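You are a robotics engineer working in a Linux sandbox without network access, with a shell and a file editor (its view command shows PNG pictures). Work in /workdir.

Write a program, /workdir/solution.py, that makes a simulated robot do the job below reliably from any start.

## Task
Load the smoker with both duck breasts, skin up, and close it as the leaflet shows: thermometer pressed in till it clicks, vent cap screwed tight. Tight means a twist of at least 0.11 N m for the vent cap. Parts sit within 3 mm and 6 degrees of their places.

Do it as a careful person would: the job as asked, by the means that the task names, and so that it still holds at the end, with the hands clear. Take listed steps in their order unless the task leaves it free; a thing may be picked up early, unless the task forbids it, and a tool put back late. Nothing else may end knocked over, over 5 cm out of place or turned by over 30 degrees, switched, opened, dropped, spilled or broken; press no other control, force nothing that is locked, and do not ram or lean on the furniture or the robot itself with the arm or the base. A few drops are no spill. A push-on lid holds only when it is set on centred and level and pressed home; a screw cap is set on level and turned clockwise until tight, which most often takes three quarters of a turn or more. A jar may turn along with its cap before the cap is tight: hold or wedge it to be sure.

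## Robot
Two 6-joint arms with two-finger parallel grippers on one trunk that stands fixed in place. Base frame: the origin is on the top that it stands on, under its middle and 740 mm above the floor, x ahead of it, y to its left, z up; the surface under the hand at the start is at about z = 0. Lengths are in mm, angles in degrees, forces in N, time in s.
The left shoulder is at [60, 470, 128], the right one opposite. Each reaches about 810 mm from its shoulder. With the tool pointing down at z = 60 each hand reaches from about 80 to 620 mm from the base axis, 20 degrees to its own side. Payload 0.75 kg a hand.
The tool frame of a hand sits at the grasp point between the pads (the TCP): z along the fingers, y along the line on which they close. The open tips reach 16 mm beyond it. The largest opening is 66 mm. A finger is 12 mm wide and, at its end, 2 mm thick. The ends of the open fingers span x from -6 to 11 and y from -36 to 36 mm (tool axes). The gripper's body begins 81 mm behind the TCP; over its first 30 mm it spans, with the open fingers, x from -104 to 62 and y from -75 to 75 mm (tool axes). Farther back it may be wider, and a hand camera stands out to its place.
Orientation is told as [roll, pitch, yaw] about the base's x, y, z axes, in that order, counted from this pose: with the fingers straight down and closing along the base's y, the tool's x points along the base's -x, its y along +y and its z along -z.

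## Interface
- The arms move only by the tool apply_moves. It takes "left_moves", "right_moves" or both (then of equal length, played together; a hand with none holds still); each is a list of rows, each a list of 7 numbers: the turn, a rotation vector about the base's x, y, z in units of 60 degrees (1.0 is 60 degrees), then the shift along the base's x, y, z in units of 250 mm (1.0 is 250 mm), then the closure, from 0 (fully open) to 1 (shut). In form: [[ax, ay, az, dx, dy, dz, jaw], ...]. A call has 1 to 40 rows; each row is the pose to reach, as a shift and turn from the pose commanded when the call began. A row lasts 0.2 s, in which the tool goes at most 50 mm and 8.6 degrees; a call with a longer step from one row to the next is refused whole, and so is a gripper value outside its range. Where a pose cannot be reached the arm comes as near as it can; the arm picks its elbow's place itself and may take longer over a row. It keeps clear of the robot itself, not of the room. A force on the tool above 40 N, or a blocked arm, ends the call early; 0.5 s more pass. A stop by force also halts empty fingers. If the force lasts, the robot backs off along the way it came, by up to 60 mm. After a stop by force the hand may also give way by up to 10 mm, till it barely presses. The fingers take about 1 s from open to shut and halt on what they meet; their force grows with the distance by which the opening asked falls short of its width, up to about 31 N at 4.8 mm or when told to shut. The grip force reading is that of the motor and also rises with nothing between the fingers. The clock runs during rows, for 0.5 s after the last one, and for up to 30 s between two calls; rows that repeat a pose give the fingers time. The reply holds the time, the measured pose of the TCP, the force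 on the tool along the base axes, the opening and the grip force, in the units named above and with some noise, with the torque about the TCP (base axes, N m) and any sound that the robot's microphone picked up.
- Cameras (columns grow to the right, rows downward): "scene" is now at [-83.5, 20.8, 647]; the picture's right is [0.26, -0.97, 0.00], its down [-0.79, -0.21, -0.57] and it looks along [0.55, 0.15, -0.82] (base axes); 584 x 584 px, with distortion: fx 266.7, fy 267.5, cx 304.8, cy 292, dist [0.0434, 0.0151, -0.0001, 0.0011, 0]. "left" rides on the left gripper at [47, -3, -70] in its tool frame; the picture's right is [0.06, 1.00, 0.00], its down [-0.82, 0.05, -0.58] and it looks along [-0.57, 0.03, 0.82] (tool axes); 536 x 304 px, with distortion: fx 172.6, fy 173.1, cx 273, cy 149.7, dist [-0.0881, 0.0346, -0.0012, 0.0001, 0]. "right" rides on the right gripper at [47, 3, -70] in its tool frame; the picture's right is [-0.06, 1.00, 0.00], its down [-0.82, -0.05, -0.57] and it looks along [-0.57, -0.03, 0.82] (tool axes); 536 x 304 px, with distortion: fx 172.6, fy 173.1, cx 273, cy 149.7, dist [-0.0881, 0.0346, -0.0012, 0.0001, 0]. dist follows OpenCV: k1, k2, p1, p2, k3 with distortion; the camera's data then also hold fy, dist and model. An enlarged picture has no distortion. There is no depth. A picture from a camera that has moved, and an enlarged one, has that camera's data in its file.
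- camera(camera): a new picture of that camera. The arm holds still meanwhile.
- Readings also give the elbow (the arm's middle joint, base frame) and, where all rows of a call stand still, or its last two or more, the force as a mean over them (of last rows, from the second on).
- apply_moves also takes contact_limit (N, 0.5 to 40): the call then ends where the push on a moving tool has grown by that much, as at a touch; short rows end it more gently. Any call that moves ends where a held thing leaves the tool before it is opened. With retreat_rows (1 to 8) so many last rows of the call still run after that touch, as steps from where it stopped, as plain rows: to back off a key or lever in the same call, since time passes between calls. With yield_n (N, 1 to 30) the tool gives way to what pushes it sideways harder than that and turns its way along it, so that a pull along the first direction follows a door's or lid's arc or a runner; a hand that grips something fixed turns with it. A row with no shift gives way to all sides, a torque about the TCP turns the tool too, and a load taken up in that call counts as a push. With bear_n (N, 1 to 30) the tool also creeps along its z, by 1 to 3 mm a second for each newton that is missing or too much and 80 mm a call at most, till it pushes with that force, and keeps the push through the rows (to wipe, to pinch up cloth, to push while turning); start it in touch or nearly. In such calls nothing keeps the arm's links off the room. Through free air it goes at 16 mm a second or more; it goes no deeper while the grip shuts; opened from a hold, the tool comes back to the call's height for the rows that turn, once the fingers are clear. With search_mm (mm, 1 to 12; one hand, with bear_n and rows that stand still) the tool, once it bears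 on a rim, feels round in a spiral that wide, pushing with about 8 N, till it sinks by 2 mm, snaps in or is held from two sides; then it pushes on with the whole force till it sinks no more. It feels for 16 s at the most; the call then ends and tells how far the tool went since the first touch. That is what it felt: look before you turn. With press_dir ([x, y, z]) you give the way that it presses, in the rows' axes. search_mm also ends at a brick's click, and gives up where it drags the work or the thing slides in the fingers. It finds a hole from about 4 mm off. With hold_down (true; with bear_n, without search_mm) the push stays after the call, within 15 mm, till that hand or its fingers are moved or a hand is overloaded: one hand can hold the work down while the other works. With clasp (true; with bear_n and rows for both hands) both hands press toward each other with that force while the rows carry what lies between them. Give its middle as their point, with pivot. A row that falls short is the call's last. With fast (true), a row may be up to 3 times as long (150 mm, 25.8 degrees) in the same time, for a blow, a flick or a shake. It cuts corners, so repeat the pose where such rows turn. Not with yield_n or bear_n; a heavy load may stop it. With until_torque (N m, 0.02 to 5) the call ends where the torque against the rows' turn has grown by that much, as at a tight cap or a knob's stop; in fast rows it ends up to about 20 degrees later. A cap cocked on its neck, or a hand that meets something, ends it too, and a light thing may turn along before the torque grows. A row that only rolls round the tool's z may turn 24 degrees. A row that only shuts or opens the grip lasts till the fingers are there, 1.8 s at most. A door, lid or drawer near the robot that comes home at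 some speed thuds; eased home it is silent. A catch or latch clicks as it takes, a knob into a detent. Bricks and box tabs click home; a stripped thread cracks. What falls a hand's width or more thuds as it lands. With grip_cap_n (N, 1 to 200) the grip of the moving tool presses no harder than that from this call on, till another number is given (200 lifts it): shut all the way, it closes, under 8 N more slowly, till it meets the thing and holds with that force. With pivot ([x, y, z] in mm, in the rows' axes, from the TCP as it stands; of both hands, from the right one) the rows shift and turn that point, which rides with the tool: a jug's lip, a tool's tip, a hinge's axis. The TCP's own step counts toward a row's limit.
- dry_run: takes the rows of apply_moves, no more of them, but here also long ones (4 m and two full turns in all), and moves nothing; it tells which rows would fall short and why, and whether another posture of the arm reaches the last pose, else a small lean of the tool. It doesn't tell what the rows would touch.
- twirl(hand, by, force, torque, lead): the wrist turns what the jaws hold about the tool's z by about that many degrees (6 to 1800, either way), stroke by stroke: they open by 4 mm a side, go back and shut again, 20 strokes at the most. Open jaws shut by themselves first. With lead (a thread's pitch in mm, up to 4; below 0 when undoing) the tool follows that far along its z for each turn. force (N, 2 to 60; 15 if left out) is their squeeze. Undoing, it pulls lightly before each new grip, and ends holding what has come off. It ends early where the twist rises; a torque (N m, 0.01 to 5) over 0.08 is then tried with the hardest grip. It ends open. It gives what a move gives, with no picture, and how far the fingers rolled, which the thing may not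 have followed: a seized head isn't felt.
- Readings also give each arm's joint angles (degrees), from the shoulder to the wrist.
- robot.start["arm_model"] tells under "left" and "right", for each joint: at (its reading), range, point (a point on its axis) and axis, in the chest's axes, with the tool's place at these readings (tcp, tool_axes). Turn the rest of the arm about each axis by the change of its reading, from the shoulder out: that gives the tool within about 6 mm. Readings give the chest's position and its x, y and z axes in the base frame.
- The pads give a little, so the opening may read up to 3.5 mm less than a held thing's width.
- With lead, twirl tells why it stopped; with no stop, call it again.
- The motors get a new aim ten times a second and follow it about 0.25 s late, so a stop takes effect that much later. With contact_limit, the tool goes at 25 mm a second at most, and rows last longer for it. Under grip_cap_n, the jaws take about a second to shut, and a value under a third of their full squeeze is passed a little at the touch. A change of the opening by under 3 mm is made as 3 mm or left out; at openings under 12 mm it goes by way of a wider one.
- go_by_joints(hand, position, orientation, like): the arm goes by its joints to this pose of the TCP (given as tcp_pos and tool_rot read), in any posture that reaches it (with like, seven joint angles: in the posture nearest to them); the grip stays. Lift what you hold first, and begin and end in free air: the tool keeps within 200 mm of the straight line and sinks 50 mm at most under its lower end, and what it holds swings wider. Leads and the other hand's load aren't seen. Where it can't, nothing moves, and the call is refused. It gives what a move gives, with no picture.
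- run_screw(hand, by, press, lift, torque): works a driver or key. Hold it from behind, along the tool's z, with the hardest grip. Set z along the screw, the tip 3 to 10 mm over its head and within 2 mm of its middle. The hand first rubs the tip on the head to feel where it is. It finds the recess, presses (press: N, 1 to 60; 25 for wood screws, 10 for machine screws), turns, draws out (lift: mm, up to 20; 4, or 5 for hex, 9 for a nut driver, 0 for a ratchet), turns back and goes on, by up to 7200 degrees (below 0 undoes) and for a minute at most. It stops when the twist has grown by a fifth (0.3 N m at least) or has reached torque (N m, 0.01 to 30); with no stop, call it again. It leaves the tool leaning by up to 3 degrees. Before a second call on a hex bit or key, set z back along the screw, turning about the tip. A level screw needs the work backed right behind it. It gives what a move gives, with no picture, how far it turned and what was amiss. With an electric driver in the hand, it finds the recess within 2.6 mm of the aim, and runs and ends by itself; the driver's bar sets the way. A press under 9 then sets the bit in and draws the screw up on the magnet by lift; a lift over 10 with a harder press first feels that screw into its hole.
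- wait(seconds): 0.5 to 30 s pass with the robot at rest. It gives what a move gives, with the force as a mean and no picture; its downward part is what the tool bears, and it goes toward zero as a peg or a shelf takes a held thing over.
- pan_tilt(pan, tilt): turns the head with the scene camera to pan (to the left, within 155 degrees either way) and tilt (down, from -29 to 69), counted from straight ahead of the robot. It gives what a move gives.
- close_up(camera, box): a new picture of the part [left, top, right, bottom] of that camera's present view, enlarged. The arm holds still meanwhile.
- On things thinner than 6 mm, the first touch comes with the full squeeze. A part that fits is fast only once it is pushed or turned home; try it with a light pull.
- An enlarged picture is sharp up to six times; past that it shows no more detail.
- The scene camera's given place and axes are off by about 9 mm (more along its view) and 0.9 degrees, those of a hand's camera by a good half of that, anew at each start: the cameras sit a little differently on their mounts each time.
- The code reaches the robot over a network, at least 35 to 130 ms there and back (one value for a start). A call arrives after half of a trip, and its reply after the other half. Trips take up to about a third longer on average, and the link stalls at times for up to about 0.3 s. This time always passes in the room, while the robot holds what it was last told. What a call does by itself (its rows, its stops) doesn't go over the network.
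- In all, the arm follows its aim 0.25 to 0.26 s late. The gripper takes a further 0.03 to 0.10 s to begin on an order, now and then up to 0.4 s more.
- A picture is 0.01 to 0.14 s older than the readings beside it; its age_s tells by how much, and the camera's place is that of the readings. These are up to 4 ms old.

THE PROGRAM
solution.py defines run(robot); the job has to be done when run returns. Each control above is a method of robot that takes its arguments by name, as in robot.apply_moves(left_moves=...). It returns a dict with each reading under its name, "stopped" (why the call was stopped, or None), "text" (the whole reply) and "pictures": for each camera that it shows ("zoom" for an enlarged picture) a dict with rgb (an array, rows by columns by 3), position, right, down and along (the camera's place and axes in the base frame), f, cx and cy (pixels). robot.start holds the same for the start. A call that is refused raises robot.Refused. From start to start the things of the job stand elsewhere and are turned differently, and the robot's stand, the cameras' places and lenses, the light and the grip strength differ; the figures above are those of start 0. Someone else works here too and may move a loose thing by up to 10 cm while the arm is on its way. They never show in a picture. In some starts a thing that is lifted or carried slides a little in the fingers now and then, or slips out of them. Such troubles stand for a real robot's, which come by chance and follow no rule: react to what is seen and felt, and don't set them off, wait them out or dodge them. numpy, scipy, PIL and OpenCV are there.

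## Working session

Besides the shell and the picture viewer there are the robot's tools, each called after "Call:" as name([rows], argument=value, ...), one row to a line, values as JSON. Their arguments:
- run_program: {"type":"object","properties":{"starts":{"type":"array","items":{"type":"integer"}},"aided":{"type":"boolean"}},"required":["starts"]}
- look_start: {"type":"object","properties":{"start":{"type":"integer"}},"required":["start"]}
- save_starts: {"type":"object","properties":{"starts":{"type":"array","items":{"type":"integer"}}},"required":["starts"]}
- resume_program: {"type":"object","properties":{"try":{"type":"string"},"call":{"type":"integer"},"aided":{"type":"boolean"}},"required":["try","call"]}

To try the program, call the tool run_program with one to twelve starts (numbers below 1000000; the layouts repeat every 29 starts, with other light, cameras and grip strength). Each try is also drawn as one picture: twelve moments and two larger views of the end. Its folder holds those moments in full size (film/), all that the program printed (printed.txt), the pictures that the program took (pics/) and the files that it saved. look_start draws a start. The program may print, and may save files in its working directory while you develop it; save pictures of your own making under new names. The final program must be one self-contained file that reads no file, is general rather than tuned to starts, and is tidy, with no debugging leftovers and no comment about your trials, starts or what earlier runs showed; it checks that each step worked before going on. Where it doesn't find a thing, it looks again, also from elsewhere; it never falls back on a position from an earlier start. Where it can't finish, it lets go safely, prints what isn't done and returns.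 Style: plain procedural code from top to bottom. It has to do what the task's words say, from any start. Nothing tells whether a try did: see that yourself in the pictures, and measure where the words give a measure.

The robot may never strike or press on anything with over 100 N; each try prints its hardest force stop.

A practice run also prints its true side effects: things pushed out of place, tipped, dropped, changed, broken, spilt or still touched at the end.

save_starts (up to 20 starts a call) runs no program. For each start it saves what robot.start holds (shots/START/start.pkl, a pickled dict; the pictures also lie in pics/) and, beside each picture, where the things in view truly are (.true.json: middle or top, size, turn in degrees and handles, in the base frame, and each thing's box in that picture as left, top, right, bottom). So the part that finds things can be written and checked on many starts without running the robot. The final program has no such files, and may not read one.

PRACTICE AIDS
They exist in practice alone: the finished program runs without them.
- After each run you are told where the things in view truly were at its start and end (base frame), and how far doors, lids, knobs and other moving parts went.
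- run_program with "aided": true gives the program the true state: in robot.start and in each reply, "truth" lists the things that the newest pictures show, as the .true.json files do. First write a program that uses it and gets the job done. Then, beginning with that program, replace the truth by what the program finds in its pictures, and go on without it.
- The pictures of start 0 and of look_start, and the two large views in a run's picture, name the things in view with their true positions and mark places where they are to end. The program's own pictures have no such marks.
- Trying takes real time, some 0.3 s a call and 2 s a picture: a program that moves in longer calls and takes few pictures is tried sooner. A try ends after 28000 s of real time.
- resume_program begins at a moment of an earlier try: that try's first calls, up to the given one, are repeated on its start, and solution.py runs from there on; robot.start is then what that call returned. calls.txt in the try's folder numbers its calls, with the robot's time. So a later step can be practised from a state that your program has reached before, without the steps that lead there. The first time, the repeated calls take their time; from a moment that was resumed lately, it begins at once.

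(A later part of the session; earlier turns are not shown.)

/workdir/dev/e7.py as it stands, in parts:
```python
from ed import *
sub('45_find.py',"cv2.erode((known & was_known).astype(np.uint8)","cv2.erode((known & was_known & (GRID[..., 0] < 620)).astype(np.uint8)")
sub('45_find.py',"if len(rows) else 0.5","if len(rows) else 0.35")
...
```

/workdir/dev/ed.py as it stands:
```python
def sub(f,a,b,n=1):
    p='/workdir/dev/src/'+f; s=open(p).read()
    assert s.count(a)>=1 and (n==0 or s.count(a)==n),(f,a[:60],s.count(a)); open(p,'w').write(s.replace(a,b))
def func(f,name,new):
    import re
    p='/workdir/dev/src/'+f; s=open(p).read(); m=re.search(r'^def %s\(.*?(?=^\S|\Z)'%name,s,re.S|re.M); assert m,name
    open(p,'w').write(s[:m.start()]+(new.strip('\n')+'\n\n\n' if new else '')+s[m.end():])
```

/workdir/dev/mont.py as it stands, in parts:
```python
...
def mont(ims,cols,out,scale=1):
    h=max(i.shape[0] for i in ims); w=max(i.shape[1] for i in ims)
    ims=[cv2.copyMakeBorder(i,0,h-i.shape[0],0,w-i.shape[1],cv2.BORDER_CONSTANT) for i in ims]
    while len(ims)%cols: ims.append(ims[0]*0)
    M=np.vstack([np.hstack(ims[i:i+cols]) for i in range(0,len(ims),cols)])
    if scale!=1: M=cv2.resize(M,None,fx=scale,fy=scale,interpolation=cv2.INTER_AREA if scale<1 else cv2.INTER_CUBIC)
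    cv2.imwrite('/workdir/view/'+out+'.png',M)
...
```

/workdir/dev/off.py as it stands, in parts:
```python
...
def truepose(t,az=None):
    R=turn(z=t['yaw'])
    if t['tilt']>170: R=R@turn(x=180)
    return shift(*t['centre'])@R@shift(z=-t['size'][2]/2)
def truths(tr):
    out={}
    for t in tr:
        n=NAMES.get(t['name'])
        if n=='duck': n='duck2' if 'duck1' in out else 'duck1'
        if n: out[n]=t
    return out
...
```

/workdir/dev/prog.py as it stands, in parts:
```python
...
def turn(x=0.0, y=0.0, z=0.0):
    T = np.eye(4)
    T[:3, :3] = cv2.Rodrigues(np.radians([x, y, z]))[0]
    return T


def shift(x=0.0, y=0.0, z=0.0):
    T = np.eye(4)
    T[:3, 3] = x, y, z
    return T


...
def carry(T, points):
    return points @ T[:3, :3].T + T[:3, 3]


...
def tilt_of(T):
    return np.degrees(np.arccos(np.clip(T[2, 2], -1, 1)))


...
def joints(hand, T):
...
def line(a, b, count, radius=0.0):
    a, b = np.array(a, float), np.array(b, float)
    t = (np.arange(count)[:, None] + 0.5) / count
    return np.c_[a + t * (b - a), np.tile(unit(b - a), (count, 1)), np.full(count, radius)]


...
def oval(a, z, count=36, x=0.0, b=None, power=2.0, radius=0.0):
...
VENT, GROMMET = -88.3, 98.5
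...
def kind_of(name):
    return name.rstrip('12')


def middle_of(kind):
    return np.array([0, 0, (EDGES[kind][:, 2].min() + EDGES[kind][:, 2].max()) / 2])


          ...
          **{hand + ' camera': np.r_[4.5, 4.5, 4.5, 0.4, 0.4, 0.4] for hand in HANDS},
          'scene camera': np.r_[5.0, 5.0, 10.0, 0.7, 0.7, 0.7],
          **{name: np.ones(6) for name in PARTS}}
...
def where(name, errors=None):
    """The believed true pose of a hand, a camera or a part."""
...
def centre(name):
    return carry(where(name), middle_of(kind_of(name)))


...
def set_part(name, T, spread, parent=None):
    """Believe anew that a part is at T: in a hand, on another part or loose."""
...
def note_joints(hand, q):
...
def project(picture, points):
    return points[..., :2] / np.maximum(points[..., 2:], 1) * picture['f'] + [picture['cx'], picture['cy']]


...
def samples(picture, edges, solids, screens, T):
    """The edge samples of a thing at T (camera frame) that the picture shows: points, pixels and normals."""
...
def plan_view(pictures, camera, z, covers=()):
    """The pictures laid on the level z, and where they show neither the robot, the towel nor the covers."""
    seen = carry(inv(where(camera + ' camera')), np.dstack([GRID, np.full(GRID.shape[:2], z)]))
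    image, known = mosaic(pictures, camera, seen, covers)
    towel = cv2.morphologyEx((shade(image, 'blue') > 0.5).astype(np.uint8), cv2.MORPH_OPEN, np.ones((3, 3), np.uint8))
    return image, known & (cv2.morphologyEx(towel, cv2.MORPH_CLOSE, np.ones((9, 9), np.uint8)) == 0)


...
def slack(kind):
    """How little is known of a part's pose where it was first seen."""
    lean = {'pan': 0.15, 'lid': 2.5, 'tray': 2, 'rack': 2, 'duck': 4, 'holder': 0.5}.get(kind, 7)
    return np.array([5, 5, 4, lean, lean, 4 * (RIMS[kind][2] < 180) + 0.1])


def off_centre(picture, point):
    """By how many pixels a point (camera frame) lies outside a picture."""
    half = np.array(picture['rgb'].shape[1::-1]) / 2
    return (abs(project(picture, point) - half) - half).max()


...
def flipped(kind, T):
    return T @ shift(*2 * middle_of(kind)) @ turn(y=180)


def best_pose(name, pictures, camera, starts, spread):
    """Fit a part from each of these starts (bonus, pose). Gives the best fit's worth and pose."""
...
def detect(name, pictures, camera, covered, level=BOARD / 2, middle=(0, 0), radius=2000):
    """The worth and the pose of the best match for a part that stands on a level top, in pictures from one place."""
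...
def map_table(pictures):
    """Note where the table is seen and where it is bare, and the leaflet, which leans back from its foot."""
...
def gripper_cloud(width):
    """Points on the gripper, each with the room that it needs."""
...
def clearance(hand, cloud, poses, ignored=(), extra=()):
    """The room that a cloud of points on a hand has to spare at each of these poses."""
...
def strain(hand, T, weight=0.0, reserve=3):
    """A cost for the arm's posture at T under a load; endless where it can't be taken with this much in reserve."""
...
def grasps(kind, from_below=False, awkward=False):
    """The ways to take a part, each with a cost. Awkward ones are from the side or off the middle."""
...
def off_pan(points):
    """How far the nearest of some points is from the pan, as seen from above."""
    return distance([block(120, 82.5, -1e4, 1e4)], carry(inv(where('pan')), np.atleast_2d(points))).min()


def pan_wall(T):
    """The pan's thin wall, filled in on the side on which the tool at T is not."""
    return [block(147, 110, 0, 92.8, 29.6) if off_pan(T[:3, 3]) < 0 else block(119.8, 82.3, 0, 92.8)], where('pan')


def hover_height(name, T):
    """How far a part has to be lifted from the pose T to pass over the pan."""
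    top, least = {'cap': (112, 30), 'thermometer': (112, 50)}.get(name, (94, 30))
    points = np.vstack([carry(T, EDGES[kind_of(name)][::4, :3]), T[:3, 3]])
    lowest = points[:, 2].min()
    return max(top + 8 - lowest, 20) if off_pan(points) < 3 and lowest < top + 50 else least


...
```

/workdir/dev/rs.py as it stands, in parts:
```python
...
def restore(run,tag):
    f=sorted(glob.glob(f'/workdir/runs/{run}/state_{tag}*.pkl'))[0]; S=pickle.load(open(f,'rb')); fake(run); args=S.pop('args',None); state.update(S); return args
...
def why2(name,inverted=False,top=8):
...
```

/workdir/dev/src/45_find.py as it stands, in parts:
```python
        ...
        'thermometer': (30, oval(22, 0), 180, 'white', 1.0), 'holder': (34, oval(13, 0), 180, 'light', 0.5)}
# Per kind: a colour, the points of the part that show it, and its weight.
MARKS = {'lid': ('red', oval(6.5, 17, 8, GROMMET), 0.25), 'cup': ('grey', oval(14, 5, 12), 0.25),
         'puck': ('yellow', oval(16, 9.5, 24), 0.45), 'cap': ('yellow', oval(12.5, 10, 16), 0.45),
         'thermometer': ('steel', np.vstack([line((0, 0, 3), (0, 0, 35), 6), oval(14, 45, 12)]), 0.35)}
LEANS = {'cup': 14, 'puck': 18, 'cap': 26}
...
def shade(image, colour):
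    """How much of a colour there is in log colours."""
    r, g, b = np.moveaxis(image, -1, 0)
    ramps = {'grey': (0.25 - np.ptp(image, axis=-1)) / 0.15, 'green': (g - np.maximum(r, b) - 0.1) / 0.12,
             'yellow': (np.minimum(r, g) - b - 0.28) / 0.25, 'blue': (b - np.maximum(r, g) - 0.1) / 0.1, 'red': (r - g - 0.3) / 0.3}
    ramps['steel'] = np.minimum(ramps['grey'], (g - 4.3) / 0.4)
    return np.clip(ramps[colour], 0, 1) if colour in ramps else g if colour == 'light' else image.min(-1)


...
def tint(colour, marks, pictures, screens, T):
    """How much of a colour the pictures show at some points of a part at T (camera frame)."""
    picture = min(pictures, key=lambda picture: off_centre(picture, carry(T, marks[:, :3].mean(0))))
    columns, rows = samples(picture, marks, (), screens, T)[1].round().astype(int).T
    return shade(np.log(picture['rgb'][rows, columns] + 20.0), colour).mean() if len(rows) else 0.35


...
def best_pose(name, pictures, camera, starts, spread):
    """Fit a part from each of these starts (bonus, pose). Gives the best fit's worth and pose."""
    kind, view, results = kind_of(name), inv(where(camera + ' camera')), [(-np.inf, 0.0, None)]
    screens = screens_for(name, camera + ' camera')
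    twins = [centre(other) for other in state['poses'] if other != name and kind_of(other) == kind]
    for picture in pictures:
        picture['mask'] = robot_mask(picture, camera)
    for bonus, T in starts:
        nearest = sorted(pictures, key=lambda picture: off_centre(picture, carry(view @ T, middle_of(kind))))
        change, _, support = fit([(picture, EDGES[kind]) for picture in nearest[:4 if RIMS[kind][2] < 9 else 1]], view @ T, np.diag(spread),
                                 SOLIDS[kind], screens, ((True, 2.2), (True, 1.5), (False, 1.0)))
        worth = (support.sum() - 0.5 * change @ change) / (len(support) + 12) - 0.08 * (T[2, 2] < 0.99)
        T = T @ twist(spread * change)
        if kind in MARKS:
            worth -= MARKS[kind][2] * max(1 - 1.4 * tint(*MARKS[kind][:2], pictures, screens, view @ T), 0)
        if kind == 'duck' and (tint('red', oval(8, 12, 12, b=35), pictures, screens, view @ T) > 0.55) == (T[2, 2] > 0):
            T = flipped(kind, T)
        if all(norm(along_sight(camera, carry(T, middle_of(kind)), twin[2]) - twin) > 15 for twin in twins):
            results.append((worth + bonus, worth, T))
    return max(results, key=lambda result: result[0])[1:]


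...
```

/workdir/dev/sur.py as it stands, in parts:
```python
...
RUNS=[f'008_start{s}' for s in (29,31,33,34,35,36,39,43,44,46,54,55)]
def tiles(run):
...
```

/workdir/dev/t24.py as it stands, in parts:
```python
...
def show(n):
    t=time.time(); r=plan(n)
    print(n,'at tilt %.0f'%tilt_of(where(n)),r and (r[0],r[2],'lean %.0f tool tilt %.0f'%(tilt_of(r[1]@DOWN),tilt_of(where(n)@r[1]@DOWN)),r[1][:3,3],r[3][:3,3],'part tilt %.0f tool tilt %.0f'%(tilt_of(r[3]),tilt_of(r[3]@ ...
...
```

```bash
cd /workdir/dev; cat t22.py; cat mock.py | head -70; cat lg.py
```

```text
# replay the scene searches after drops
from rs import *
import re
for f in sorted(sum((glob.glob(f'/workdir/runs/{a}/state_hunt_*_scene_*.pkl') for a in sys.argv[1:]),[]),key=lambda f:(f.split('/')[3],int(f.split('_')[-1][:-4]))):
    run=f.split('/')[3]; tag=f.split('state_')[1][:-4]; L=open(f'/workdir/runs/{run}/log.txt').read().split('\n'); n=tag.split('_')[1]; no=tag.split('_')[-1]
    i=next(k for k,l in enumerate(L) if f'hunt {n} scene #{no} ' in l); prev=[l for l in L[max(i-25,0):i] if 'left the tool' in l]
    if not prev: continue
    tr=[np.array(l.split('centre ')[1].split()[:3]+[l.split('tilt ')[1].split()[0]],float) for l in L[i:i+40] if 'TRUE '+n[:4] in l and 'centre' in l][:2]
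    if not tr: continue
    n,nos,cam,pt,rad,former=restore(run,tag+'.'[:0]); pics=[picture(run,k) for k in nos]; state['before']=[picture(run,k) for k in former]; t=time.time()
    pl=changed_places(pics,state['before']); M=fallen_matches(n,pics,pt)
    def err(T): return min((norm(along_sight('scene',carry(T,middle_of(kind_of(n))),x[2])-x[:3]),x[3]) for x in tr) if T is not None else (999,0)
    b=best_match(M); print(run[-3:],n[:5],'true tilt %d'%err(b[1])[1],'BEST %.2f e%.0f t%.0f'%(b[0],err(b[1])[0],tilt_of(b[1])),'|',' '.join('%.2f/%.0f'%(w,err(T)[0]) for w,T in M),'| blob',[int(min(norm(along_sight('scene',p,x[2])-x[:3]) for x in tr)) for p in pl],'%.0fs'%(time.time()-t),flush=True)
# kinematic stand-in for the robot: catches exceptions and planning failures. python mock.py MODULE layout...
import sys,os,importlib
os.makedirs('/tmp/mock_start99',exist_ok=True); os.chdir('/tmp/mock_start99'); sys.path.insert(0,'/workdir/dev')
from off import *
from scipy.spatial.transform import Rotation as Ro
class Mock:
    class Refused(Exception): pass
    def __init__(s,k):
        s.start=pickle.load(open(f'/workdir/shots/{k}/start.pkl','rb')); s.truth=json.load(open(f'/workdir/shots/{k}/pics/000_scene.true.json'))['things']
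        s.T={h:read_pose(s.start,h) for h in HANDS}; s.jaw={h:0 for h in HANDS}; s.t=0; s.n=0
    def reply(s):
        r=dict(t=s.t,stopped=None,text='heard: click',truth=s.truth); s.n+=1
        for h in HANDS:
            q=joints(h,s.T[h]); d=state['drive'][h]
            T=links(h,q-lag(h,q,d['sense']))[2] if 'sense' in d else s.T[h]
            w=66*(1-s.jaw[h]); tip=carry(where(h),np.array([2,0,12.]))
            for n in state['poses']:
                k=kind_of(n)
                if k in GRIPS and (holder(n)==h or distance(SOLIDS[k],carry(inv(where(n)),tip[None]))[0]<(22 if k=='cup' else 10 if k=='rack' else 2)): w=max(w,grip_of(n,inv(where(n))@where(h))[0]-1)
            if s.jaw[h]==1 and 'thermometer' in state['fitted'] and 'cap' not in state['poses'].keys()&state['fitted'] and not load_of(h) and w<50: w=w
            r.update({h+'_joint angles':[0]*7,h+'_tcp_pos':T[:3,3].tolist(),h+'_tool_rot':Ro.from_matrix((T@DOWN)[:3,:3]).as_euler('xyz',degrees=True).tolist(),h+'_width':w,h+'_gripper_force':0,h+'_wrist_force':[0,0,0],h+'_moment':[0,0,.35*(q[5]>60)]})
        return r
    def apply_moves(s,**k):
        for h in HANDS:
            rows=k.get(h+'_moves')
            if not rows: continue
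            assert len(rows)<=40; T0=s.T[h]
            for r in rows:
                T=turn(*np.array(r[:3])*60)@shift(*-T0[:3,3])@T0; T[:3,3]=T0[:3,3]+np.array(r[3:6])*250
                d,a=apart(T,s.T[h]); assert d<50.01 and a<8.61,(d,a); assert 0<=r[6]<=1
                q=joints(h,T)
                if apart(links(h,q)[2],T)[0]>1 or abs(q[5])>179 or q[4]>129 or q[1]>73: print('  OUT OF REACH',h,q,T[:3,3])
                s.T[h]=T; s.jaw[h]=r[6]; s.t+=.2
        s.t+=.6; return s.reply()
    def go_by_joints(s,hand,position,orientation,like): s.T[hand]=read_pose({'h_tcp_pos':position,'h_tool_rot':orientation},'h'); return s.reply()
    def wait(s,seconds): s.t+=seconds; return s.reply()
    def close_up(s,camera,box):
        r=s.reply(); p=dict(s.start['pictures'][camera])
        if camera!='scene':
            C=read_pose(r,camera)@state['mount'][camera]; p.update(position=C[:3,3],right=C[:3,0],down=C[:3,1],along=C[:3,2])
        r['pictures']={'zoom':p}; return r
P.measure=lambda *a,**k: True
P.measure_fingers=lambda *a,**k: True
POSE={}
def det(n,pics,cam,covered,level=4.5,middle=(0,0),radius=2000):
    if n in state['poses']: return .7,where(n)
    return (.7,POSE[n]) if n in POSE else (0,None)
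P.detect=det
_sp=P.set_part
def sp(n,T,*a): POSE[n]=T; _sp(n,T,*a)
P.set_part=sp
M=importlib.import_module(sys.argv[1])
import harness
_ss=P.screw_stroke
def ss(h):
    r=_ss(h)
    if r: state['poses']['cap']=state['poses']['cap']@shift(z=-3.5)
    return r
P.screw_stroke=ss
P.measure=lambda *a,**k: True
for k in sys.argv[2:]:
    R=Mock(int(k)); t=time.time(); harness.LOG.seek(0); harness.LOG.truncate(); POSE.clear()
    for n,x in truths(R.truth).items():
        POSE[n]=truepose(x) if not 30<x['tilt']<170 else shift(*x['centre'])@turn(z=x['yaw'])@turn(x=x['tilt'])@shift(z=-25)
    POSE.setdefault('cup',shift(470,380,9)); POSE.setdefault('puck',shift(381,404,9))
    M.run(R); L=open('log.txt').read(); P_=[l.split('] ')[1].split() for l in L.split('\n') if '] ' in l]
    out=[]
    for w in P_:
        if w and w[0]=='PLAN': last=w
        if w and w[0]=='TAKE': out.append(f"{w[1][:3]}:{last[2][0]}{last[5] if len(last)>5 else ''}")
# python lg.py RUN [START]: short log
import sys,glob,re
for d in sorted(glob.glob(f'/workdir/runs/{sys.argv[1]}_start{sys.argv[2] if len(sys.argv)>2 else "*"}')):
    s=int(d.split('start')[1]); L=open(d+'/log.txt').read(); out=[]; TR={}; last=None
    for l in L.split('\n'):
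        m=re.match(r'\[(\d+)\] +(.*)',l)
        if not m: continue
        t,w=m.group(1),m.group(2).split()
        if not w: continue
        if w[0]=='PLAN': last=w
        if w[0]=='TAKE' and 'True' in w: out.append(f"{w[1][:2]}{w[1][-1] if 'duck' in w[1] else ''}:{w[2][0]}{last[5] if len(last)>5 else ''}")
        if w[0] in('SET_DOWN','HAND_OVER') and 'True' in w: out.append('>')
        if w[0]=='STOP': out.append(f"[{t} {'SLIP' if 'left the' in l else 'STOP '+l.split('): ')[-1][:44]}]")
        if w[0]=='TEXT' and 'snap' not in l: out.append(f"[{t} {l.split('TEXT')[1][-60:].strip() if 'reach' in l else w[-1]}]")
        if w[0].isupper() and ('False' in w or 'None' in w or 'none' in w) and w[0] not in('RECOVER',) and not(w[0]=='SCREW_STROKE' and 'False' in w): out.append(f"[{t} {' '.join(w[:w.index('cpu')-1] if 'cpu' in w else w).lower()}]")
        if w[0]=='TRUE': TR[w[1]]=w[2:]
        if w[0]=='END': out.append(f'END t{t} cpu{w[-1]}')
    print(f'== {s} L{s%29}',' '.join(out)[:900])
    print('     ',' | '.join(f"{n[:3]} {float(v[0]):.0f},{float(v[1]):.0f},{float(v[2]):.0f}"+(f" y{(int(v[4])+90)%180-90}" if n[:3] in('tra','rac','duc','lid') else '')+(f" t{v[6]}" if v[6]!='0' else '') for n,v in TR.items()))
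    if 'Traceback' in L: print(L[L.index('Traceback'):][-700:])
```

```bash
cd /workdir/dev; cat sur.py; cat > t26.py <<'E'
from sur import *
for r in [RUNS[int(i)] for i in sys.argv[1:]] or RUNS:
    pics,TR=tiles(r); tr=truths(TR); t0=time.time(); out=f"{int(r.split('start')[1])%29:2d}"
    w,T=detect('pan',pics,'scene',[],0); set_part('pan',T,PAN_SLACK); map_table(pics)
    for n in SEARCH_ORDER:
        k=kind_of(n); w,T=detect(n,pics,'scene',[*state['poses'],'leaflet'])
        ts=[t for m,t in tr.items() if kind_of(m)==k]
        if not ts: out+=f' {n[:3]}(hidden) {w:.2f}'; continue
        e,t=min(((norm(carry(T,middle_of(k))-t['centre']),t) for t in ts),key=lambda x:x[0])
        out+=f" {n[:3]}{'' if e<42 else '!!!'} {w:.2f}"+(f"(tilt {tilt_of(T):.0f} vs {t['tilt']})" if abs(tilt_of(T)-t['tilt'])>8 else '')
        if w>LEAST_WORTH.get(n,.4): set_part(n,T,slack(k))
    print(out,f'{time.time()-t0:.0f}s',flush=True)
E
time python t26.py
```

```text
from off import *
RUNS=[f'008_start{s}' for s in (29,31,33,34,35,36,39,43,44,46,54,55)]
def tiles(run):
    if os.path.exists(f'/workdir/runs/{run}/survey.pkl'):
        S=pickle.load(open(f'/workdir/runs/{run}/survey.pkl','rb')); fake(run); out=[]
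        for p in S['pics']:
            p=dict(p); p['rgb']=cv2.imread(f"/workdir/runs/{run}/sv/{p['no']:03d}.png")[:,:,::-1].copy(); out.append(p)
        state['reply']=S['reply']; state['head']=camera_pose(out[0])
        for h in HANDS: note_joints(h,joints(h,read_pose(S['reply'],h)))
        return out,S['truth']
    L=load2(run); fake(run); T=[pic(p) for p in L if p['tag']=='tile']; enter(T[0])
    return T,[p for p in L if p['tag']=='wide'][0]['truth']
def rectify(pics,z=15,cell=1.5):
    xs=np.arange(620,-40,-cell); ys=np.arange(760,-700,-cell); X,Y=np.meshgrid(xs,ys,indexing='ij'); W=np.stack([X,Y,0*X+z],-1)
    out=np.zeros(X.shape+(3,),np.uint8)
    for p in pics:
        u=project(p,carry(inv(camera_pose(p)),W)).astype(np.float32); h,w=p['rgb'].shape[:2]
        ok=(u>0).all(-1)&(u[...,0]<w-1)&(u[...,1]<h-1); out[ok]=cv2.remap(p['rgb'],u,None,cv2.INTER_LINEAR)[ok]
    return out[:,:,::-1]
if __name__=='__main__':
    mont([rectify(tiles(r)[0]) for r in [RUNS[int(i)] for i in sys.argv[1:]]],2,'a')
 0 lid 0.73 tra 0.60 rac 0.57 duc 0.74 duc 0.72 cup 0.61 cap 0.78 puc 0.57 the 0.54 12s
 2 lid 0.73 tra 0.64 rac 0.56 duc 0.73 duc 0.68 cup 0.70 cap 0.66 puc 0.67 the 0.44 13s
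 4 lid 0.73 tra 0.56 rac 0.58 duc 0.72 duc 0.70 cup 0.58 cap 0.74 puc 0.65 the 0.52 18s
 5 lid 0.75 tra 0.63 rac 0.63 duc 0.76 duc 0.68 cup 0.64 cap 0.46(tilt 27 vs 0) puc 0.25 the 0.39 14s
 6 lid 0.74 tra 0.58 rac 0.63 duc 0.78 duc 0.76 cup 0.59 cap 0.41 puc 0.60 the 0.48 13s
 7 lid 0.71 tra 0.63 rac 0.62 duc 0.74 duc 0.73 cup 0.67 cap 0.78 puc 0.65 the 0.53 14s
10 lid 0.76 tra 0.74 rac 0.61 duc 0.73 duc 0.70 cup 0.68 cap 0.74 puc 0.43(tilt 28 vs 17) the 0.48 18s
14 lid 0.74 tra 0.65 rac 0.66 duc 0.71 duc 0.68 cup 0.68 cap 0.68 puc 0.52(tilt 8 vs 19) the 0.49 16s
15 lid 0.69 tra 0.61 rac 0.65 duc 0.70 duc 0.70 cup 0.65 cap 0.77 puc 0.42 the 0.47 14s
17 lid 0.70 tra 0.61 rac 0.64 duc 0.77 duc 0.73 cup 0.64 cap 0.59(tilt 7 vs 30) puc 0.52 the 0.48 12s
25 lid 0.61 tra 0.60 rac 0.60 duc 0.74 duc 0.62(tilt 8 vs 0) cup 0.57 cap 0.55(tilt 25 vs 0) puc 0.59(tilt 9 vs 22) the 0.48 15s
26 lid 0.74 tra 0.64 rac 0.63 duc 0.78 duc 0.74 cup 0.66 cap 0.59(tilt 25 vs 0) puc 0.63 the 0.47 16s
real	2m56.745s
user	2m57.833s
sys	0m3.166s
```

```bash
cd /workdir/dev; cat > t27.py <<'E'
from sur import *
ims=[]
for r in RUNS+[d.split('/')[-1] for d in sorted(glob.glob('/workdir/runs/023_*'))]:
    pics,TR=tiles(r); tr=truths(TR); out=f"{r[-3:]} L{int(r.split('start')[1])%29:2d}"
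    for n in('puck','cap'):
        if n not in tr: continue
        T=truepose(tr[n]); V=inv(where('scene camera'))
        w,T=best_pose(n,pics,'scene',[(0,T)],np.array([9,9,4,7,7,.1]))
        c=carry(V@T,middle_of(n)); p=min(pics,key=lambda p:off_centre(p,c)); px=samples(p,MARKS[n][1],(),(),V@T)[1].round().astype(int)
        L=np.log(p['rgb'][px[:,1],px[:,0]]+20.); y=np.minimum(L[:,0],L[:,1])-L[:,2]
        out+=f" | {n} w{w:.2f} yel {np.percentile(y,[15,50,85]).round(2).tolist()} g {np.median(L[:,1]):.1f}"
        if w<.47: ims.append(cv2.resize(cv2.getRectSubPix(p['rgb'][:,:,::-1].copy(),(120,120),tuple(map(float,project(p,c)))),(240,240))); cv2.putText(ims[-1],f'{r[-3:]} {n} {w:.2f}',(2,14),0,.5,(0,255,255),1)
    print(out)
mont(ims,6,'a')
E
python t27.py
```

```text
t29 L 0 | puck w-0.35 yel [0.01, 0.04, 0.05] g 4.5 | cap w0.75 yel [0.8, 0.91, 0.99] g 5.4
t31 L 2 | puck w0.63 yel [0.45, 0.51, 0.61] g 5.4 | cap w0.69 yel [0.47, 0.64, 0.75] g 5.5
t33 L 4 | puck w0.59 yel [0.41, 0.45, 0.6] g 5.4 | cap w0.69 yel [0.44, 0.72, 0.89] g 5.4
t34 L 5 | puck w0.21 yel [0.29, 0.33, 0.39] g 5.4 | cap w0.44 yel [0.19, 0.32, 0.59] g 5.5
t35 L 6 | puck w0.05 yel [0.07, 0.43, 0.64] g 5.1 | cap w0.40 yel [0.06, 0.19, 0.47] g 5.6
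t36 L 7 | puck w0.63 yel [0.46, 0.52, 0.59] g 5.4 | cap w0.76 yel [0.71, 1.0, 1.32] g 5.3
t39 L10 | puck w0.20 yel [0.34, 0.39, 0.48] g 5.5 | cap w-0.24 yel [-0.05, -0.04, -0.03] g 5.3
t43 L14 | puck w0.50 yel [0.42, 0.49, 0.72] g 5.4 | cap w0.68 yel [0.49, 0.72, 0.82] g 5.5
t44 L15 | puck w0.43 yel [0.27, 0.39, 0.44] g 5.5 | cap w0.75 yel [0.51, 0.71, 0.88] g 5.4
t46 L17 | puck w0.49 yel [0.4, 0.47, 0.58] g 5.3 | cap w0.59 yel [0.3, 0.71, 0.77] g 5.5
t54 L25 | puck w0.54 yel [0.45, 0.51, 0.75] g 5.2 | cap w-0.31 yel [0.21, 0.22, 0.24] g 5.3
t55 L26 | puck w0.58 yel [0.39, 0.46, 0.53] g 5.4 | cap w0.58 yel [0.46, 0.76, 0.82] g 5.5
145 L 0 | puck w-0.11 yel [0.05, 0.2, 0.45] g 5.0 | cap w0.02 yel [0.06, 0.07, 1.01] g 5.1
147 L 2 | puck w-0.22 yel [0.0, 0.01, 0.39] g 5.0 | cap w0.75 yel [0.59, 0.74, 0.95] g 5.2
152 L 7 | puck w0.40 yel [0.34, 0.39, 0.46] g 5.2 | cap w0.24 yel [-0.14, 0.52, 0.77] g 5.0
155 L10 | puck w0.24 yel [0.32, 0.47, 0.55] g 5.5 | cap w0.70 yel [0.61, 0.79, 1.0] g 5.5
159 L14 | puck w0.42 yel [0.42, 0.46, 0.56] g 5.3 | cap w-0.36 yel [0.14, 0.15, 0.21] g 5.3
162 L17 | puck w0.59 yel [0.43, 0.48, 0.56] g 5.3 | cap w0.45 yel [0.09, 0.33, 0.57] g 5.5
164 L19 | puck w0.31 yel [0.33, 0.37, 0.43] g 5.4 | cap w0.57 yel [0.58, 0.77, 0.85] g 5.2
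165 L20 | puck w-0.06 yel [0.02, 0.33, 0.49] g 5.1 | cap w0.70 yel [0.29, 0.58, 0.83] g 5.5
166 L21 | puck w0.67 yel [0.44, 0.5, 0.55] g 5.2 | cap w0.73 yel [0.48, 0.78, 0.92] g 5.4
170 L25 | puck w0.48 yel [0.45, 0.55, 0.66] g 5.3 | cap w0.72 yel [0.45, 0.84, 1.12] g 5.2
171 L26 | puck w0.57 yel [0.4, 0.47, 0.52] g 5.5 | cap w0.67 yel [0.22, 0.5, 0.77] g 5.6
172 L27 | puck w0.59 yel [0.42, 0.47, 0.55] g 5.3 | cap w0.40 yel [0.46, 0.77, 0.89] g 5.0
```

```bash
cd /workdir/dev; cat > t28.py <<'E'
from sur import *
ims=[]
for r in RUNS+[d.split('/')[-1] for d in sorted(glob.glob('/workdir/runs/023_*'))]:
    pics,TR=tiles(r); tr=truths(TR); out=f"{r[-3:]} L{int(r.split('start')[1])%29:2d}"
    im,kn=plan_view(pics,'scene',0); y=np.minimum(im[...,0],im[...,1])-im[...,2]; m=kn&(GRID[...,0]<200)&(GRID[...,0]>60)&(abs(GRID[...,1])<300)
    out+=f" table {np.percentile(y[m],[10,50,90,98]).round(2).tolist()} g {np.median(im[...,1][m]):.1f}"
    for n in('puck','cap'):
        if n not in tr: continue
        w,T=detect(n,pics,'scene',[],4.5,np.array(tr[n]['centre']),60); V=inv(where('scene camera'))
        if T is None: continue
        c=carry(V@T,middle_of(n)); p=min(pics,key=lambda p:off_centre(p,c)); px=samples(p,MARKS[n][1],(),(),V@T)[1].round().astype(int)
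        if not len(px): continue
        L=np.log(p['rgb'][px[:,1],px[:,0]]+20.); y=np.minimum(L[:,0],L[:,1])-L[:,2]
        out+=f" | {n} w{w:.2f} yel {np.percentile(y,[15,50,85]).round(2).tolist()} g {np.median(L[:,1]):.1f}"
        if w<.47: ims.append(cv2.resize(cv2.getRectSubPix(p['rgb'][:,:,::-1].copy(),(120,120),tuple(map(float,project(p,c)))),(200,200))); cv2.putText(ims[-1],f'{r[-3:]} {n} {w:.2f}',(2,14),0,.5,(0,0,255),1)
    print(out)
mont(ims,6,'a')
E
python t28.py
```

```text
t29 L 0 table [0.17, 0.2, 0.25, 0.29] g 5.3 | puck w0.20 yel [0.01, 0.37, 0.54] g 5.2 | cap w0.78 yel [0.76, 0.9, 1.03] g 5.4
t31 L 2 table [0.15, 0.19, 0.22, 0.26] g 5.5 | puck w0.67 yel [0.47, 0.5, 0.63] g 5.3 | cap w0.66 yel [0.51, 0.59, 0.75] g 5.5
t33 L 4 table [0.16, 0.2, 0.23, 0.26] g 5.3 | puck w0.65 yel [0.41, 0.47, 0.55] g 5.4 | cap w0.74 yel [0.54, 0.75, 0.87] g 5.4
t34 L 5 table [0.04, 0.09, 0.12, 0.26] g 5.5 | puck w0.25 yel [0.29, 0.32, 0.39] g 5.4 | cap w0.46 yel [0.4, 0.57, 1.01] g 5.3
t35 L 6 table [0.18, 0.2, 0.22, 0.27] g 5.3 | puck w0.60 yel [0.43, 0.58, 0.89] g 5.0 | cap w0.41 yel [0.08, 0.21, 0.48] g 5.6
t36 L 7 table [0.19, 0.22, 0.28, 0.33] g 5.3 | puck w0.65 yel [0.47, 0.51, 0.59] g 5.4 | cap w0.78 yel [0.7, 0.97, 1.32] g 5.3
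t39 L10 table [0.11, 0.15, 0.2, 0.23] g 5.4 | puck w0.43 yel [0.36, 0.44, 0.61] g 5.3 | cap w0.74 yel [0.53, 0.65, 0.79] g 5.4
t43 L14 table [0.16, 0.19, 0.26, 0.3] g 5.3 | puck w0.52 yel [0.41, 0.47, 0.82] g 5.4 | cap w0.68 yel [0.47, 0.67, 0.8] g 5.5
t44 L15 table [0.13, 0.17, 0.21, 0.24] g 5.4 | puck w0.42 yel [0.28, 0.37, 0.45] g 5.5 | cap w0.77 yel [0.45, 0.8, 0.91] g 5.4
t46 L17 table [0.16, 0.18, 0.24, 0.26] g 5.1 | puck w0.52 yel [0.41, 0.46, 0.57] g 5.3 | cap w0.59 yel [0.33, 0.66, 0.77] g 5.5
t54 L25 table [0.11, 0.15, 0.2, 0.25] g 5.4 | puck w0.59 yel [0.45, 0.52, 0.75] g 5.2 | cap w0.55 yel [0.61, 0.82, 1.31] g 5.3
t55 L26 table [0.13, 0.16, 0.23, 0.27] g 5.1 | puck w0.63 yel [0.39, 0.47, 0.53] g 5.4 | cap w0.59 yel [0.69, 0.82, 1.15] g 5.1
145 L 0 table [0.18, 0.22, 0.29, 0.34] g 5.3 | puck w0.25 yel [0.05, 0.42, 0.56] g 5.1 | cap w0.77 yel [0.7, 0.86, 1.0] g 5.2
147 L 2 table [0.16, 0.2, 0.24, 0.27] g 5.3 | puck w0.59 yel [0.4, 0.46, 0.67] g 5.4 | cap w0.74 yel [0.59, 0.72, 1.0] g 5.3
152 L 7 table [0.05, 0.08, 0.12, 0.2] g 5.4 | puck w0.48 yel [0.34, 0.42, 0.61] g 5.1 | cap w0.69 yel [0.56, 0.75, 0.83] g 5.1
155 L10 table [0.13, 0.17, 0.22, 0.25] g 5.6 | puck w0.44 yel [0.33, 0.42, 0.53] g 5.5 | cap w0.76 yel [0.5, 0.76, 1.31] g 5.5
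159 L14 table [0.14, 0.17, 0.24, 0.27] g 5.4 | puck w0.54 yel [0.4, 0.48, 0.57] g 5.4 | cap w0.30 yel [0.2, 0.36, 1.27] g 5.4
162 L17 table [0.16, 0.19, 0.23, 0.24] g 5.4 | puck w0.61 yel [0.43, 0.48, 0.55] g 5.3 | cap w0.46 yel [0.1, 0.34, 0.58] g 5.5
164 L19 table [0.06, 0.09, 0.13, 0.15] g 5.7 | puck w0.38 yel [0.34, 0.42, 0.55] g 5.3 | cap w0.61 yel [0.6, 0.78, 0.84] g 5.2
165 L20 table [0.18, 0.21, 0.24, 0.28] g 5.2 | puck w0.46 yel [0.35, 0.44, 0.71] g 5.4 | cap w0.73 yel [0.33, 0.59, 0.85] g 5.5
166 L21 table [0.17, 0.21, 0.26, 0.29] g 5.1 | puck w0.68 yel [0.44, 0.49, 0.58] g 5.3 | cap w0.74 yel [0.48, 0.78, 0.91] g 5.4
170 L25 table [0.19, 0.25, 0.3, 0.35] g 5.4 | puck w0.53 yel [0.44, 0.54, 0.63] g 5.3 | cap w0.71 yel [0.46, 0.89, 1.14] g 5.2
171 L26 table [0.12, 0.16, 0.2, 0.23] g 5.6 | puck w0.62 yel [0.41, 0.49, 0.58] g 5.4 | cap w0.64 yel [0.2, 0.5, 0.75] g 5.6
172 L27 table [0.11, 0.15, 0.19, 0.21] g 5.3 | puck w0.62 yel [0.44, 0.48, 0.55] g 5.3 | cap w0.65 yel [0.52, 0.73, 0.92] g 5.0
```

View /workdir/view/a.png

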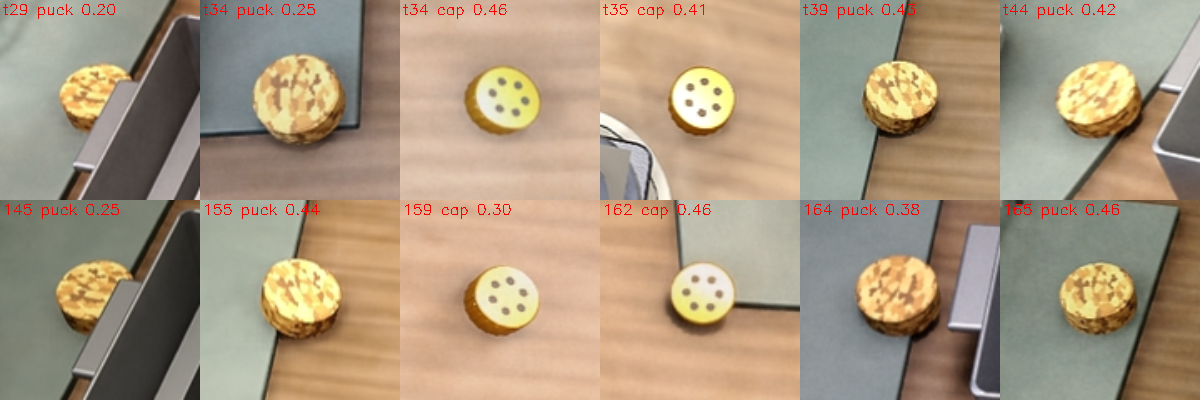

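```bash
cd /workdir/dev; cat > e9.py <<'E'
from ed import *
sub('45_find.py',"""# Per kind: a colour, the points of the part that show it, and its weight.
MARKS = {'lid': ('red', oval(6.5, 17, 8, GROMMET), 0.25), 'cup': ('grey', oval(14, 5, 12), 0.25),
         'puck': ('yellow', oval(16, 9.5, 24), 0.45), 'cap': ('yellow', oval(12.5, 10, 16), 0.45),
         'thermometer': ('steel', np.vstack([line((0, 0, 3), (0, 0, 35), 6), oval(14, 45, 12)]), 0.35)}""",
"""# Per kind: a colour, the points of the part that show it, how much of it is enough, and its weight.
MARKS = {'lid': ('red', oval(6.5, 17, 8, GROMMET), 0.7, 0.25), 'cup': ('grey', oval(14, 5, 12), 0.7, 0.25),
         'puck': ('yellow', oval(16, 9.5, 24), 0.45, 0.45), 'cap': ('yellow', oval(12.5, 10, 16), 0.4, 0.45),
         'thermometer': ('steel', np.vstack([line((0, 0, 3), (0, 0, 35), 6), oval(14, 45, 12)]), 0.7, 0.35)}""")
sub('45_find.py',"""            worth -= MARKS[kind][2] * max(1 - 1.4 * tint(*MARKS[kind][:2], pictures, screens, view @ T), 0)
""","""            colour, marks, enough, weight = MARKS[kind]
            worth -= weight * max(1 - tint(colour, marks, pictures, screens, view @ T) / enough, 0)
""")
sub('45_find.py',"(np.minimum(r, g) - b - 0.28) / 0.25","(np.minimum(r, g) - b - 0.26) / 0.2")
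E
python e9.py; ./build.sh; python t28.py | awk '{print $1,$2,$3}' >/dev/null; python t28.py | sed 's/table.*g [0-9.]* | puck/puck/; s/yel \[[^]]*\] g [0-9.]*//g' | paste - - - 
```

```text
t29 L 0 puck w0.39  | cap w0.78 	t31 L 2 puck w0.67  | cap w0.66 	t33 L 4 puck w0.65  | cap w0.74 
t34 L 5 puck w0.49  | cap w0.62 	t35 L 6 puck w0.60  | cap w0.62 	t36 L 7 puck w0.65  | cap w0.78 
t39 L10 puck w0.50  | cap w0.74 	t43 L14 puck w0.52  | cap w0.68 	t44 L15 puck w0.63  | cap w0.77 
t46 L17 puck w0.52  | cap w0.59 	t54 L25 puck w0.59  | cap w0.55 	t55 L26 puck w0.63  | cap w0.59 
145 L 0 puck w0.40  | cap w0.77 	147 L 2 puck w0.59  | cap w0.74 	152 L 7 puck w0.59  | cap w0.69 
155 L10 puck w0.53  | cap w0.76 	159 L14 puck w0.54  | cap w0.45 	162 L17 puck w0.61  | cap w0.65 
164 L19 puck w0.54  | cap w0.61 	165 L20 puck w0.49  | cap w0.73 	166 L21 puck w0.68  | cap w0.74 
170 L25 puck w0.53  | cap w0.71 	171 L26 puck w0.62  | cap w0.74 	172 L27 puck w0.62  | cap w0.65 
```

```bash
cd /workdir/dev; cat > t25.py <<'E'
from t24 import *
restore('027_start301','duck1_403'); set_part('duck1',flipped('duck',where('duck1')),[1]*6); r=show('duck1')
h,g,_,T=r; note_joints(h,joints(h,T@g)); state['reply'][h+'_width']=52; set_part('duck1',T,[1]*6,h); o=HANDS[h=='left']
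print(state['setbacks'],state['fitted'],tilt_of(where('duck1')),where('duck1')[:3,2])
name='duck1'; src=where(name); wide=gripper_cloud(66); out=[]
for g,e in grasps('duck',False,True):
    T=src@g; s=max(strain(o,p) for p in (T,shift(z=hover_height(name,src))@T,T@shift(z=-45)))
    if s==np.inf: continue
    poses=[T@shift(z=-z) for z in (0,20,45)]+[shift(z=30)@T]; ex=[(BULK['duck'],src),pan_wall(T)]
    out.append((clearance(o,wide,poses,[name],ex),s,g[:3,3]))
for x in sorted(out,key=lambda x:-x[0][:3].min())[:6]: print(x)
E
python t25.py
```

```text
duck1 at tilt 173 ('right', 'hand', 'lean 169 tool tilt 11', array([  1.3, -17.4,  -1.4]), array([300.,   0., 310.]), 'part tilt 95 tool tilt 93') 3s
2 {'tray', 'rack'} 95.0 [ 0.   1.  -0.1]
(array([ 7.5, 10.7, 22.5, -8.4]), np.float64(1.551927558383024), array([ -0. , -28.8,  22.9]))
(array([ 7.4, 10.4, 23.2, -8.9]), np.float64(2.3127987599981625), array([ -0. , -30.2,  23.2]))
(array([ 7.3, 11. , 19.6, -8.6]), np.float64(2.788574408110709), array([-0. , 34.1, 21.9]))
(array([ 7.1, 10.8, 19.3, -9.4]), np.float64(2.1430731480112364), array([ 0. , 36.8, 17.5]))
(array([ 7.1, 10.8, 19.3, -9.4]), np.float64(0.1999450533442239), array([  0. , -36.8,  17.5]))
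(array([ 6.8, 10.1, 20. , -9.4]), np.float64(0.7560084878751042), array([  0. , -31.4,  21.2]))
```

```bash
cd /workdir/dev; cat > t25.py <<'E'
from t24 import *
restore('027_start293','hunt_cap_scene'); c=np.array([238,145,16]); set_part('cap',shift(*c)@turn(z=-100)@turn(y=90)@shift(z=-8),[1]*6); print(state['setbacks'],(inv(where('pan'))@where('cap'))[:3]); why2('cap',top=4)
restore('027_start300','hunt_puck_scene_180'); set_part('puck',shift(263,28,28)@turn(z=80)@turn(y=90)@shift(z=-9.5),[1]*6);  print(state['setbacks'],(inv(where('pan'))@where('puck'))[:3]); why2('puck',top=4)
restore('027_start292','duck1_322'); print((inv(where('pan'))@where('duck1'))[:3]); why2('duck1',top=4)
name='duck1'
body, middle = carry(where(name), EDGES[kind_of(name)][::3, :3]), centre(name); wall=pan_wall(shift(*middle))
for az in range(0,360,40):
    push=55*turn(z=az)[:3,0]; print(az,clearance(None, np.c_[body, 0 * body[:, 0]], [shift(*share * push + [0, 0, 4]) for share in (0, 0.5, 1)], [name], [wall]))
E
python t25.py
```

```text
1 [[   0.     0.9   -0.5 -133.2]
 [  -0.    -0.5   -0.9  -42.1]
 [  -1.     0.    -0.    15.6]]
left c -6.3 tool tilt 50 [-6.4 -3.7 20.9] worst [ 7.3 29.4 16.3  0. ] 0 pan frame [-113.5  -58.7   30.6]
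right c -6.3 tool tilt 50 [-6.4 -3.7 20.9] worst [ 7.3 29.4 16.3  0. ] 0 pan frame [-113.5  -58.7   30.6]
left c -6.8 tool tilt 44 [-7.2 -4.1 19.8] worst [ 7.3 29.4 16.3  0. ] 0 pan frame [-113.   -59.1   29.4]
left c -7.4 tool tilt 39 [-7.8 -4.5 18.4] worst [ 7.3 29.4 16.3  0. ] 0 pan frame [-112.4  -59.5   28.2]
2 [[  0.   -1.   -0.  -63.3]
 [ -0.   -0.    1.   22.9]
 [ -1.   -0.   -0.   27.9]]
left c -2.1 tool tilt 15 [-9.7 -2.6 14.2] worst [ 63.   10.  -66.    5.9] 0 pan frame [-38.4 103.6  96.6]
left c -4.4 tool tilt 15 [-9.6 -2.6 19.9] worst [-30. -75. -81.   7.] 0 pan frame [29.7 80.  95.4]
left c -7.6 tool tilt 2 [-10.1   0.   14.2] worst [ 19.6 -55.4 -53.    4.8] 0 pan frame [-120.4   55.9   90.1]
left c -7.8 tool tilt 2 [-9.9  0.  19.9] worst [-26.   55.  -50.    4.6] 0 pan frame [-120.6   67.9   86.7]
[[ -0.9  -0.3  -0.2 167.9]
 [  0.3  -1.   -0.  -15.5]
 [ -0.1  -0.1   1.    5.1]]
right c -4.3 tool tilt 29 [ -1.3 -31.6  25.3] worst [-11.  -46.4 -11.    1.5] 3 pan frame [129.1  24.   76.5]
right c -4.7 tool tilt 21 [ -1.4 -30.2  25.4] worst [-26.  -55.  -50.    4.6] 0 pan frame [119.7  23.6  87.5]
right c -5.0 tool tilt 29 [ -1.  -35.   22.1] worst [ 19.1  38.6 -45.3   4.2] 0 pan frame [140.5  34.3  77.4]
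right c -5.5 tool tilt 13 [ -1.3 -32.7  23.3] worst [ 19.1  38.6 -45.3   4.2] 0 pan frame [135.7  18.9  78.1]
0 [9.1 9.1 9.1]
40 [  9.1  -4.6 -17.8]
80 [  9.1 -14.2 -20.5]
120 [  9.1 -11.2 -19.6]
160 [ 9.1  3.1 -3. ]
200 [9.1 9.1 9.1]
240 [9.1 9.1 9.1]
280 [9.1 9.1 9.1]
320 [9.1 9.1 9.1]
```

```bash
cd /workdir/dev; cat > t25.py <<'E'
from t24 import *
restore('027_start292','duck1_322'); name='duck1'
print(where('pan')[:3], where(name)[:3,3],[ (n,centre(n).round()) for n in state['poses']])
body, middle, cloud, options = carry(where(name), EDGES[kind_of(name)][::3, :3]), centre(name), gripper_cloud(0), []
stroke, wall = 55 if off_pan(middle) > 0 else 25, pan_wall(shift(*middle))
for azimuth in range(0, 360, 20):
        push = stroke * turn(z=azimuth)[:3, 0]
        room = clearance(None, np.c_[body, 0 * body[:, 0]], [shift(*share * push + [0, 0, 4]) for share in (0, 0.5, 1)], [name], [wall])
        behind = middle + push / stroke * (((body - middle) @ push).min() / stroke - 7)
        o=[]
        for hand, lean, spin in itertools.product(HANDS, (0, 15, 30), range(0, 360, 90)):
            T = shift(*behind) @ turn(z=azimuth) @ turn(y=lean) @ turn(z=spin) @ DOWN @ shift(-3, 0, -13)
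            path = [T @ shift(z=-60), T, shift(*push) @ T, shift(*push) @ T @ shift(z=-60)]
            s=max(strain(hand, pose) for pose in path)
            if s<np.inf: o.append((clearance(hand, cloud, path, [name], [wall]).round(1).tolist(),hand,lean,spin))
        print(azimuth,room,behind,max(o,key=lambda x:min(x[0])) if o else None)
E
python t25.py
```

```text
[[  0.    1.    0.  389.7]
 [ -1.    0.   -0.   76.2]
 [ -0.   -0.    1.    0.1]] [376.2 -91.9   5. ] [('pan', array([390.,  76.,  46.])), ('lid', array([ 499., -289.,   28.])), ('duck2', array([ 104., -114.,   10.])), ('cup', array([269., 289.,  11.])), ('cap', array([ 140., -332.,    7.])), ('puck', array([467., 299.,  10.])), ('thermometer', array([ 305., -471.,   18.])), ('tray', array([391.,  74.,  41.])), ('rack', array([391.,  76.,  62.])), ('duck1', array([376., -90.,  14.]))]
0 [9.1 9.1 9.1] [310.6 -90.5  14.3] ([24.9, 8.3, -2.0, 12.2], 'right', 0, 0)
20 [ 9.1  3.7 -5.4] [ 320.3 -110.8   14.3] ([28.8, 8.4, -5.3, 12.2], 'right', 0, 180)
40 [  9.1  -4.6 -17.8] [ 338.1 -122.4   14.3] ([33.1, 8.5, -6.5, 8.6], 'right', 0, 270)
60 [  9.1 -10.8 -19.2] [ 356.8 -123.9   14.3] ([30.9, 8.5, -6.6, 1.6], 'right', 0, 90)
80 [  9.1 -14.2 -20.5] [ 370.  -125.5   14.3] ([35.5, 8.5, -6.5, -0.1], 'right', 0, 90)
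100 [  9.1 -14.3 -20.5] [ 384.  -135.3   14.3] ([44.8, 8.6, -6.5, 6.1], 'right', 0, 90)
120 [  9.1 -11.2 -19.6] [ 404.6 -139.8   14.3] ([46.6, 10.9, -5.4, 12.2], 'right', 0, 180)
140 [  9.1  -5.1 -17.6] [ 425.1 -131.6   14.3] ([40.8, 8.7, -2.4, 15.3], 'right', 0, 180)
160 [ 9.1  3.1 -3. ] [ 439.3 -113.5   14.3] ([27.6, 8.6, -3.0, 14.4], 'right', 0, 180)
180 [9.1 9.1 9.1] [442.  -90.5  14.3] ([13.1, -1.8, -2.6, 12.4], 'right', 0, 0)
200 [9.1 9.1 9.1] [432.3 -70.   14.3] ([2.7, -5.3, -2.7, 15.4], 'right', 15, 0)
220 [9.1 9.1 9.1] [413.9 -58.8  14.3] ([3.3, -8.4, 7.3, 31.4], 'right', 30, 270)
240 [9.1 9.1 9.1] [395.4 -57.   14.3] ([9.2, -5.5, 8.9, 53.9], 'right', 30, 180)
260 [9.1 9.1 9.1] [382.4 -55.1  14.3] ([14.7, -2.6, 10.6, 62.6], 'right', 30, 270)
280 [9.1 9.1 9.1] [368.1 -45.1  14.3] ([3.1, -5.5, 8.9, 56.5], 'right', 30, 180)
300 [9.1 9.1 9.1] [347.8 -41.4  14.3] ([-2.1, -8.2, 9.0, 42.7], 'right', 30, 0)
320 [9.1 9.1 9.1] [326.5 -48.8  14.3] ([2.5, -13.7, 1.8, 27.8], 'right', 30, 0)
340 [9.1 9.1 9.1] [312.7 -67.4  14.3] ([3.9, -0.1, -0.5, 8.6], 'right', 0, 180)
```

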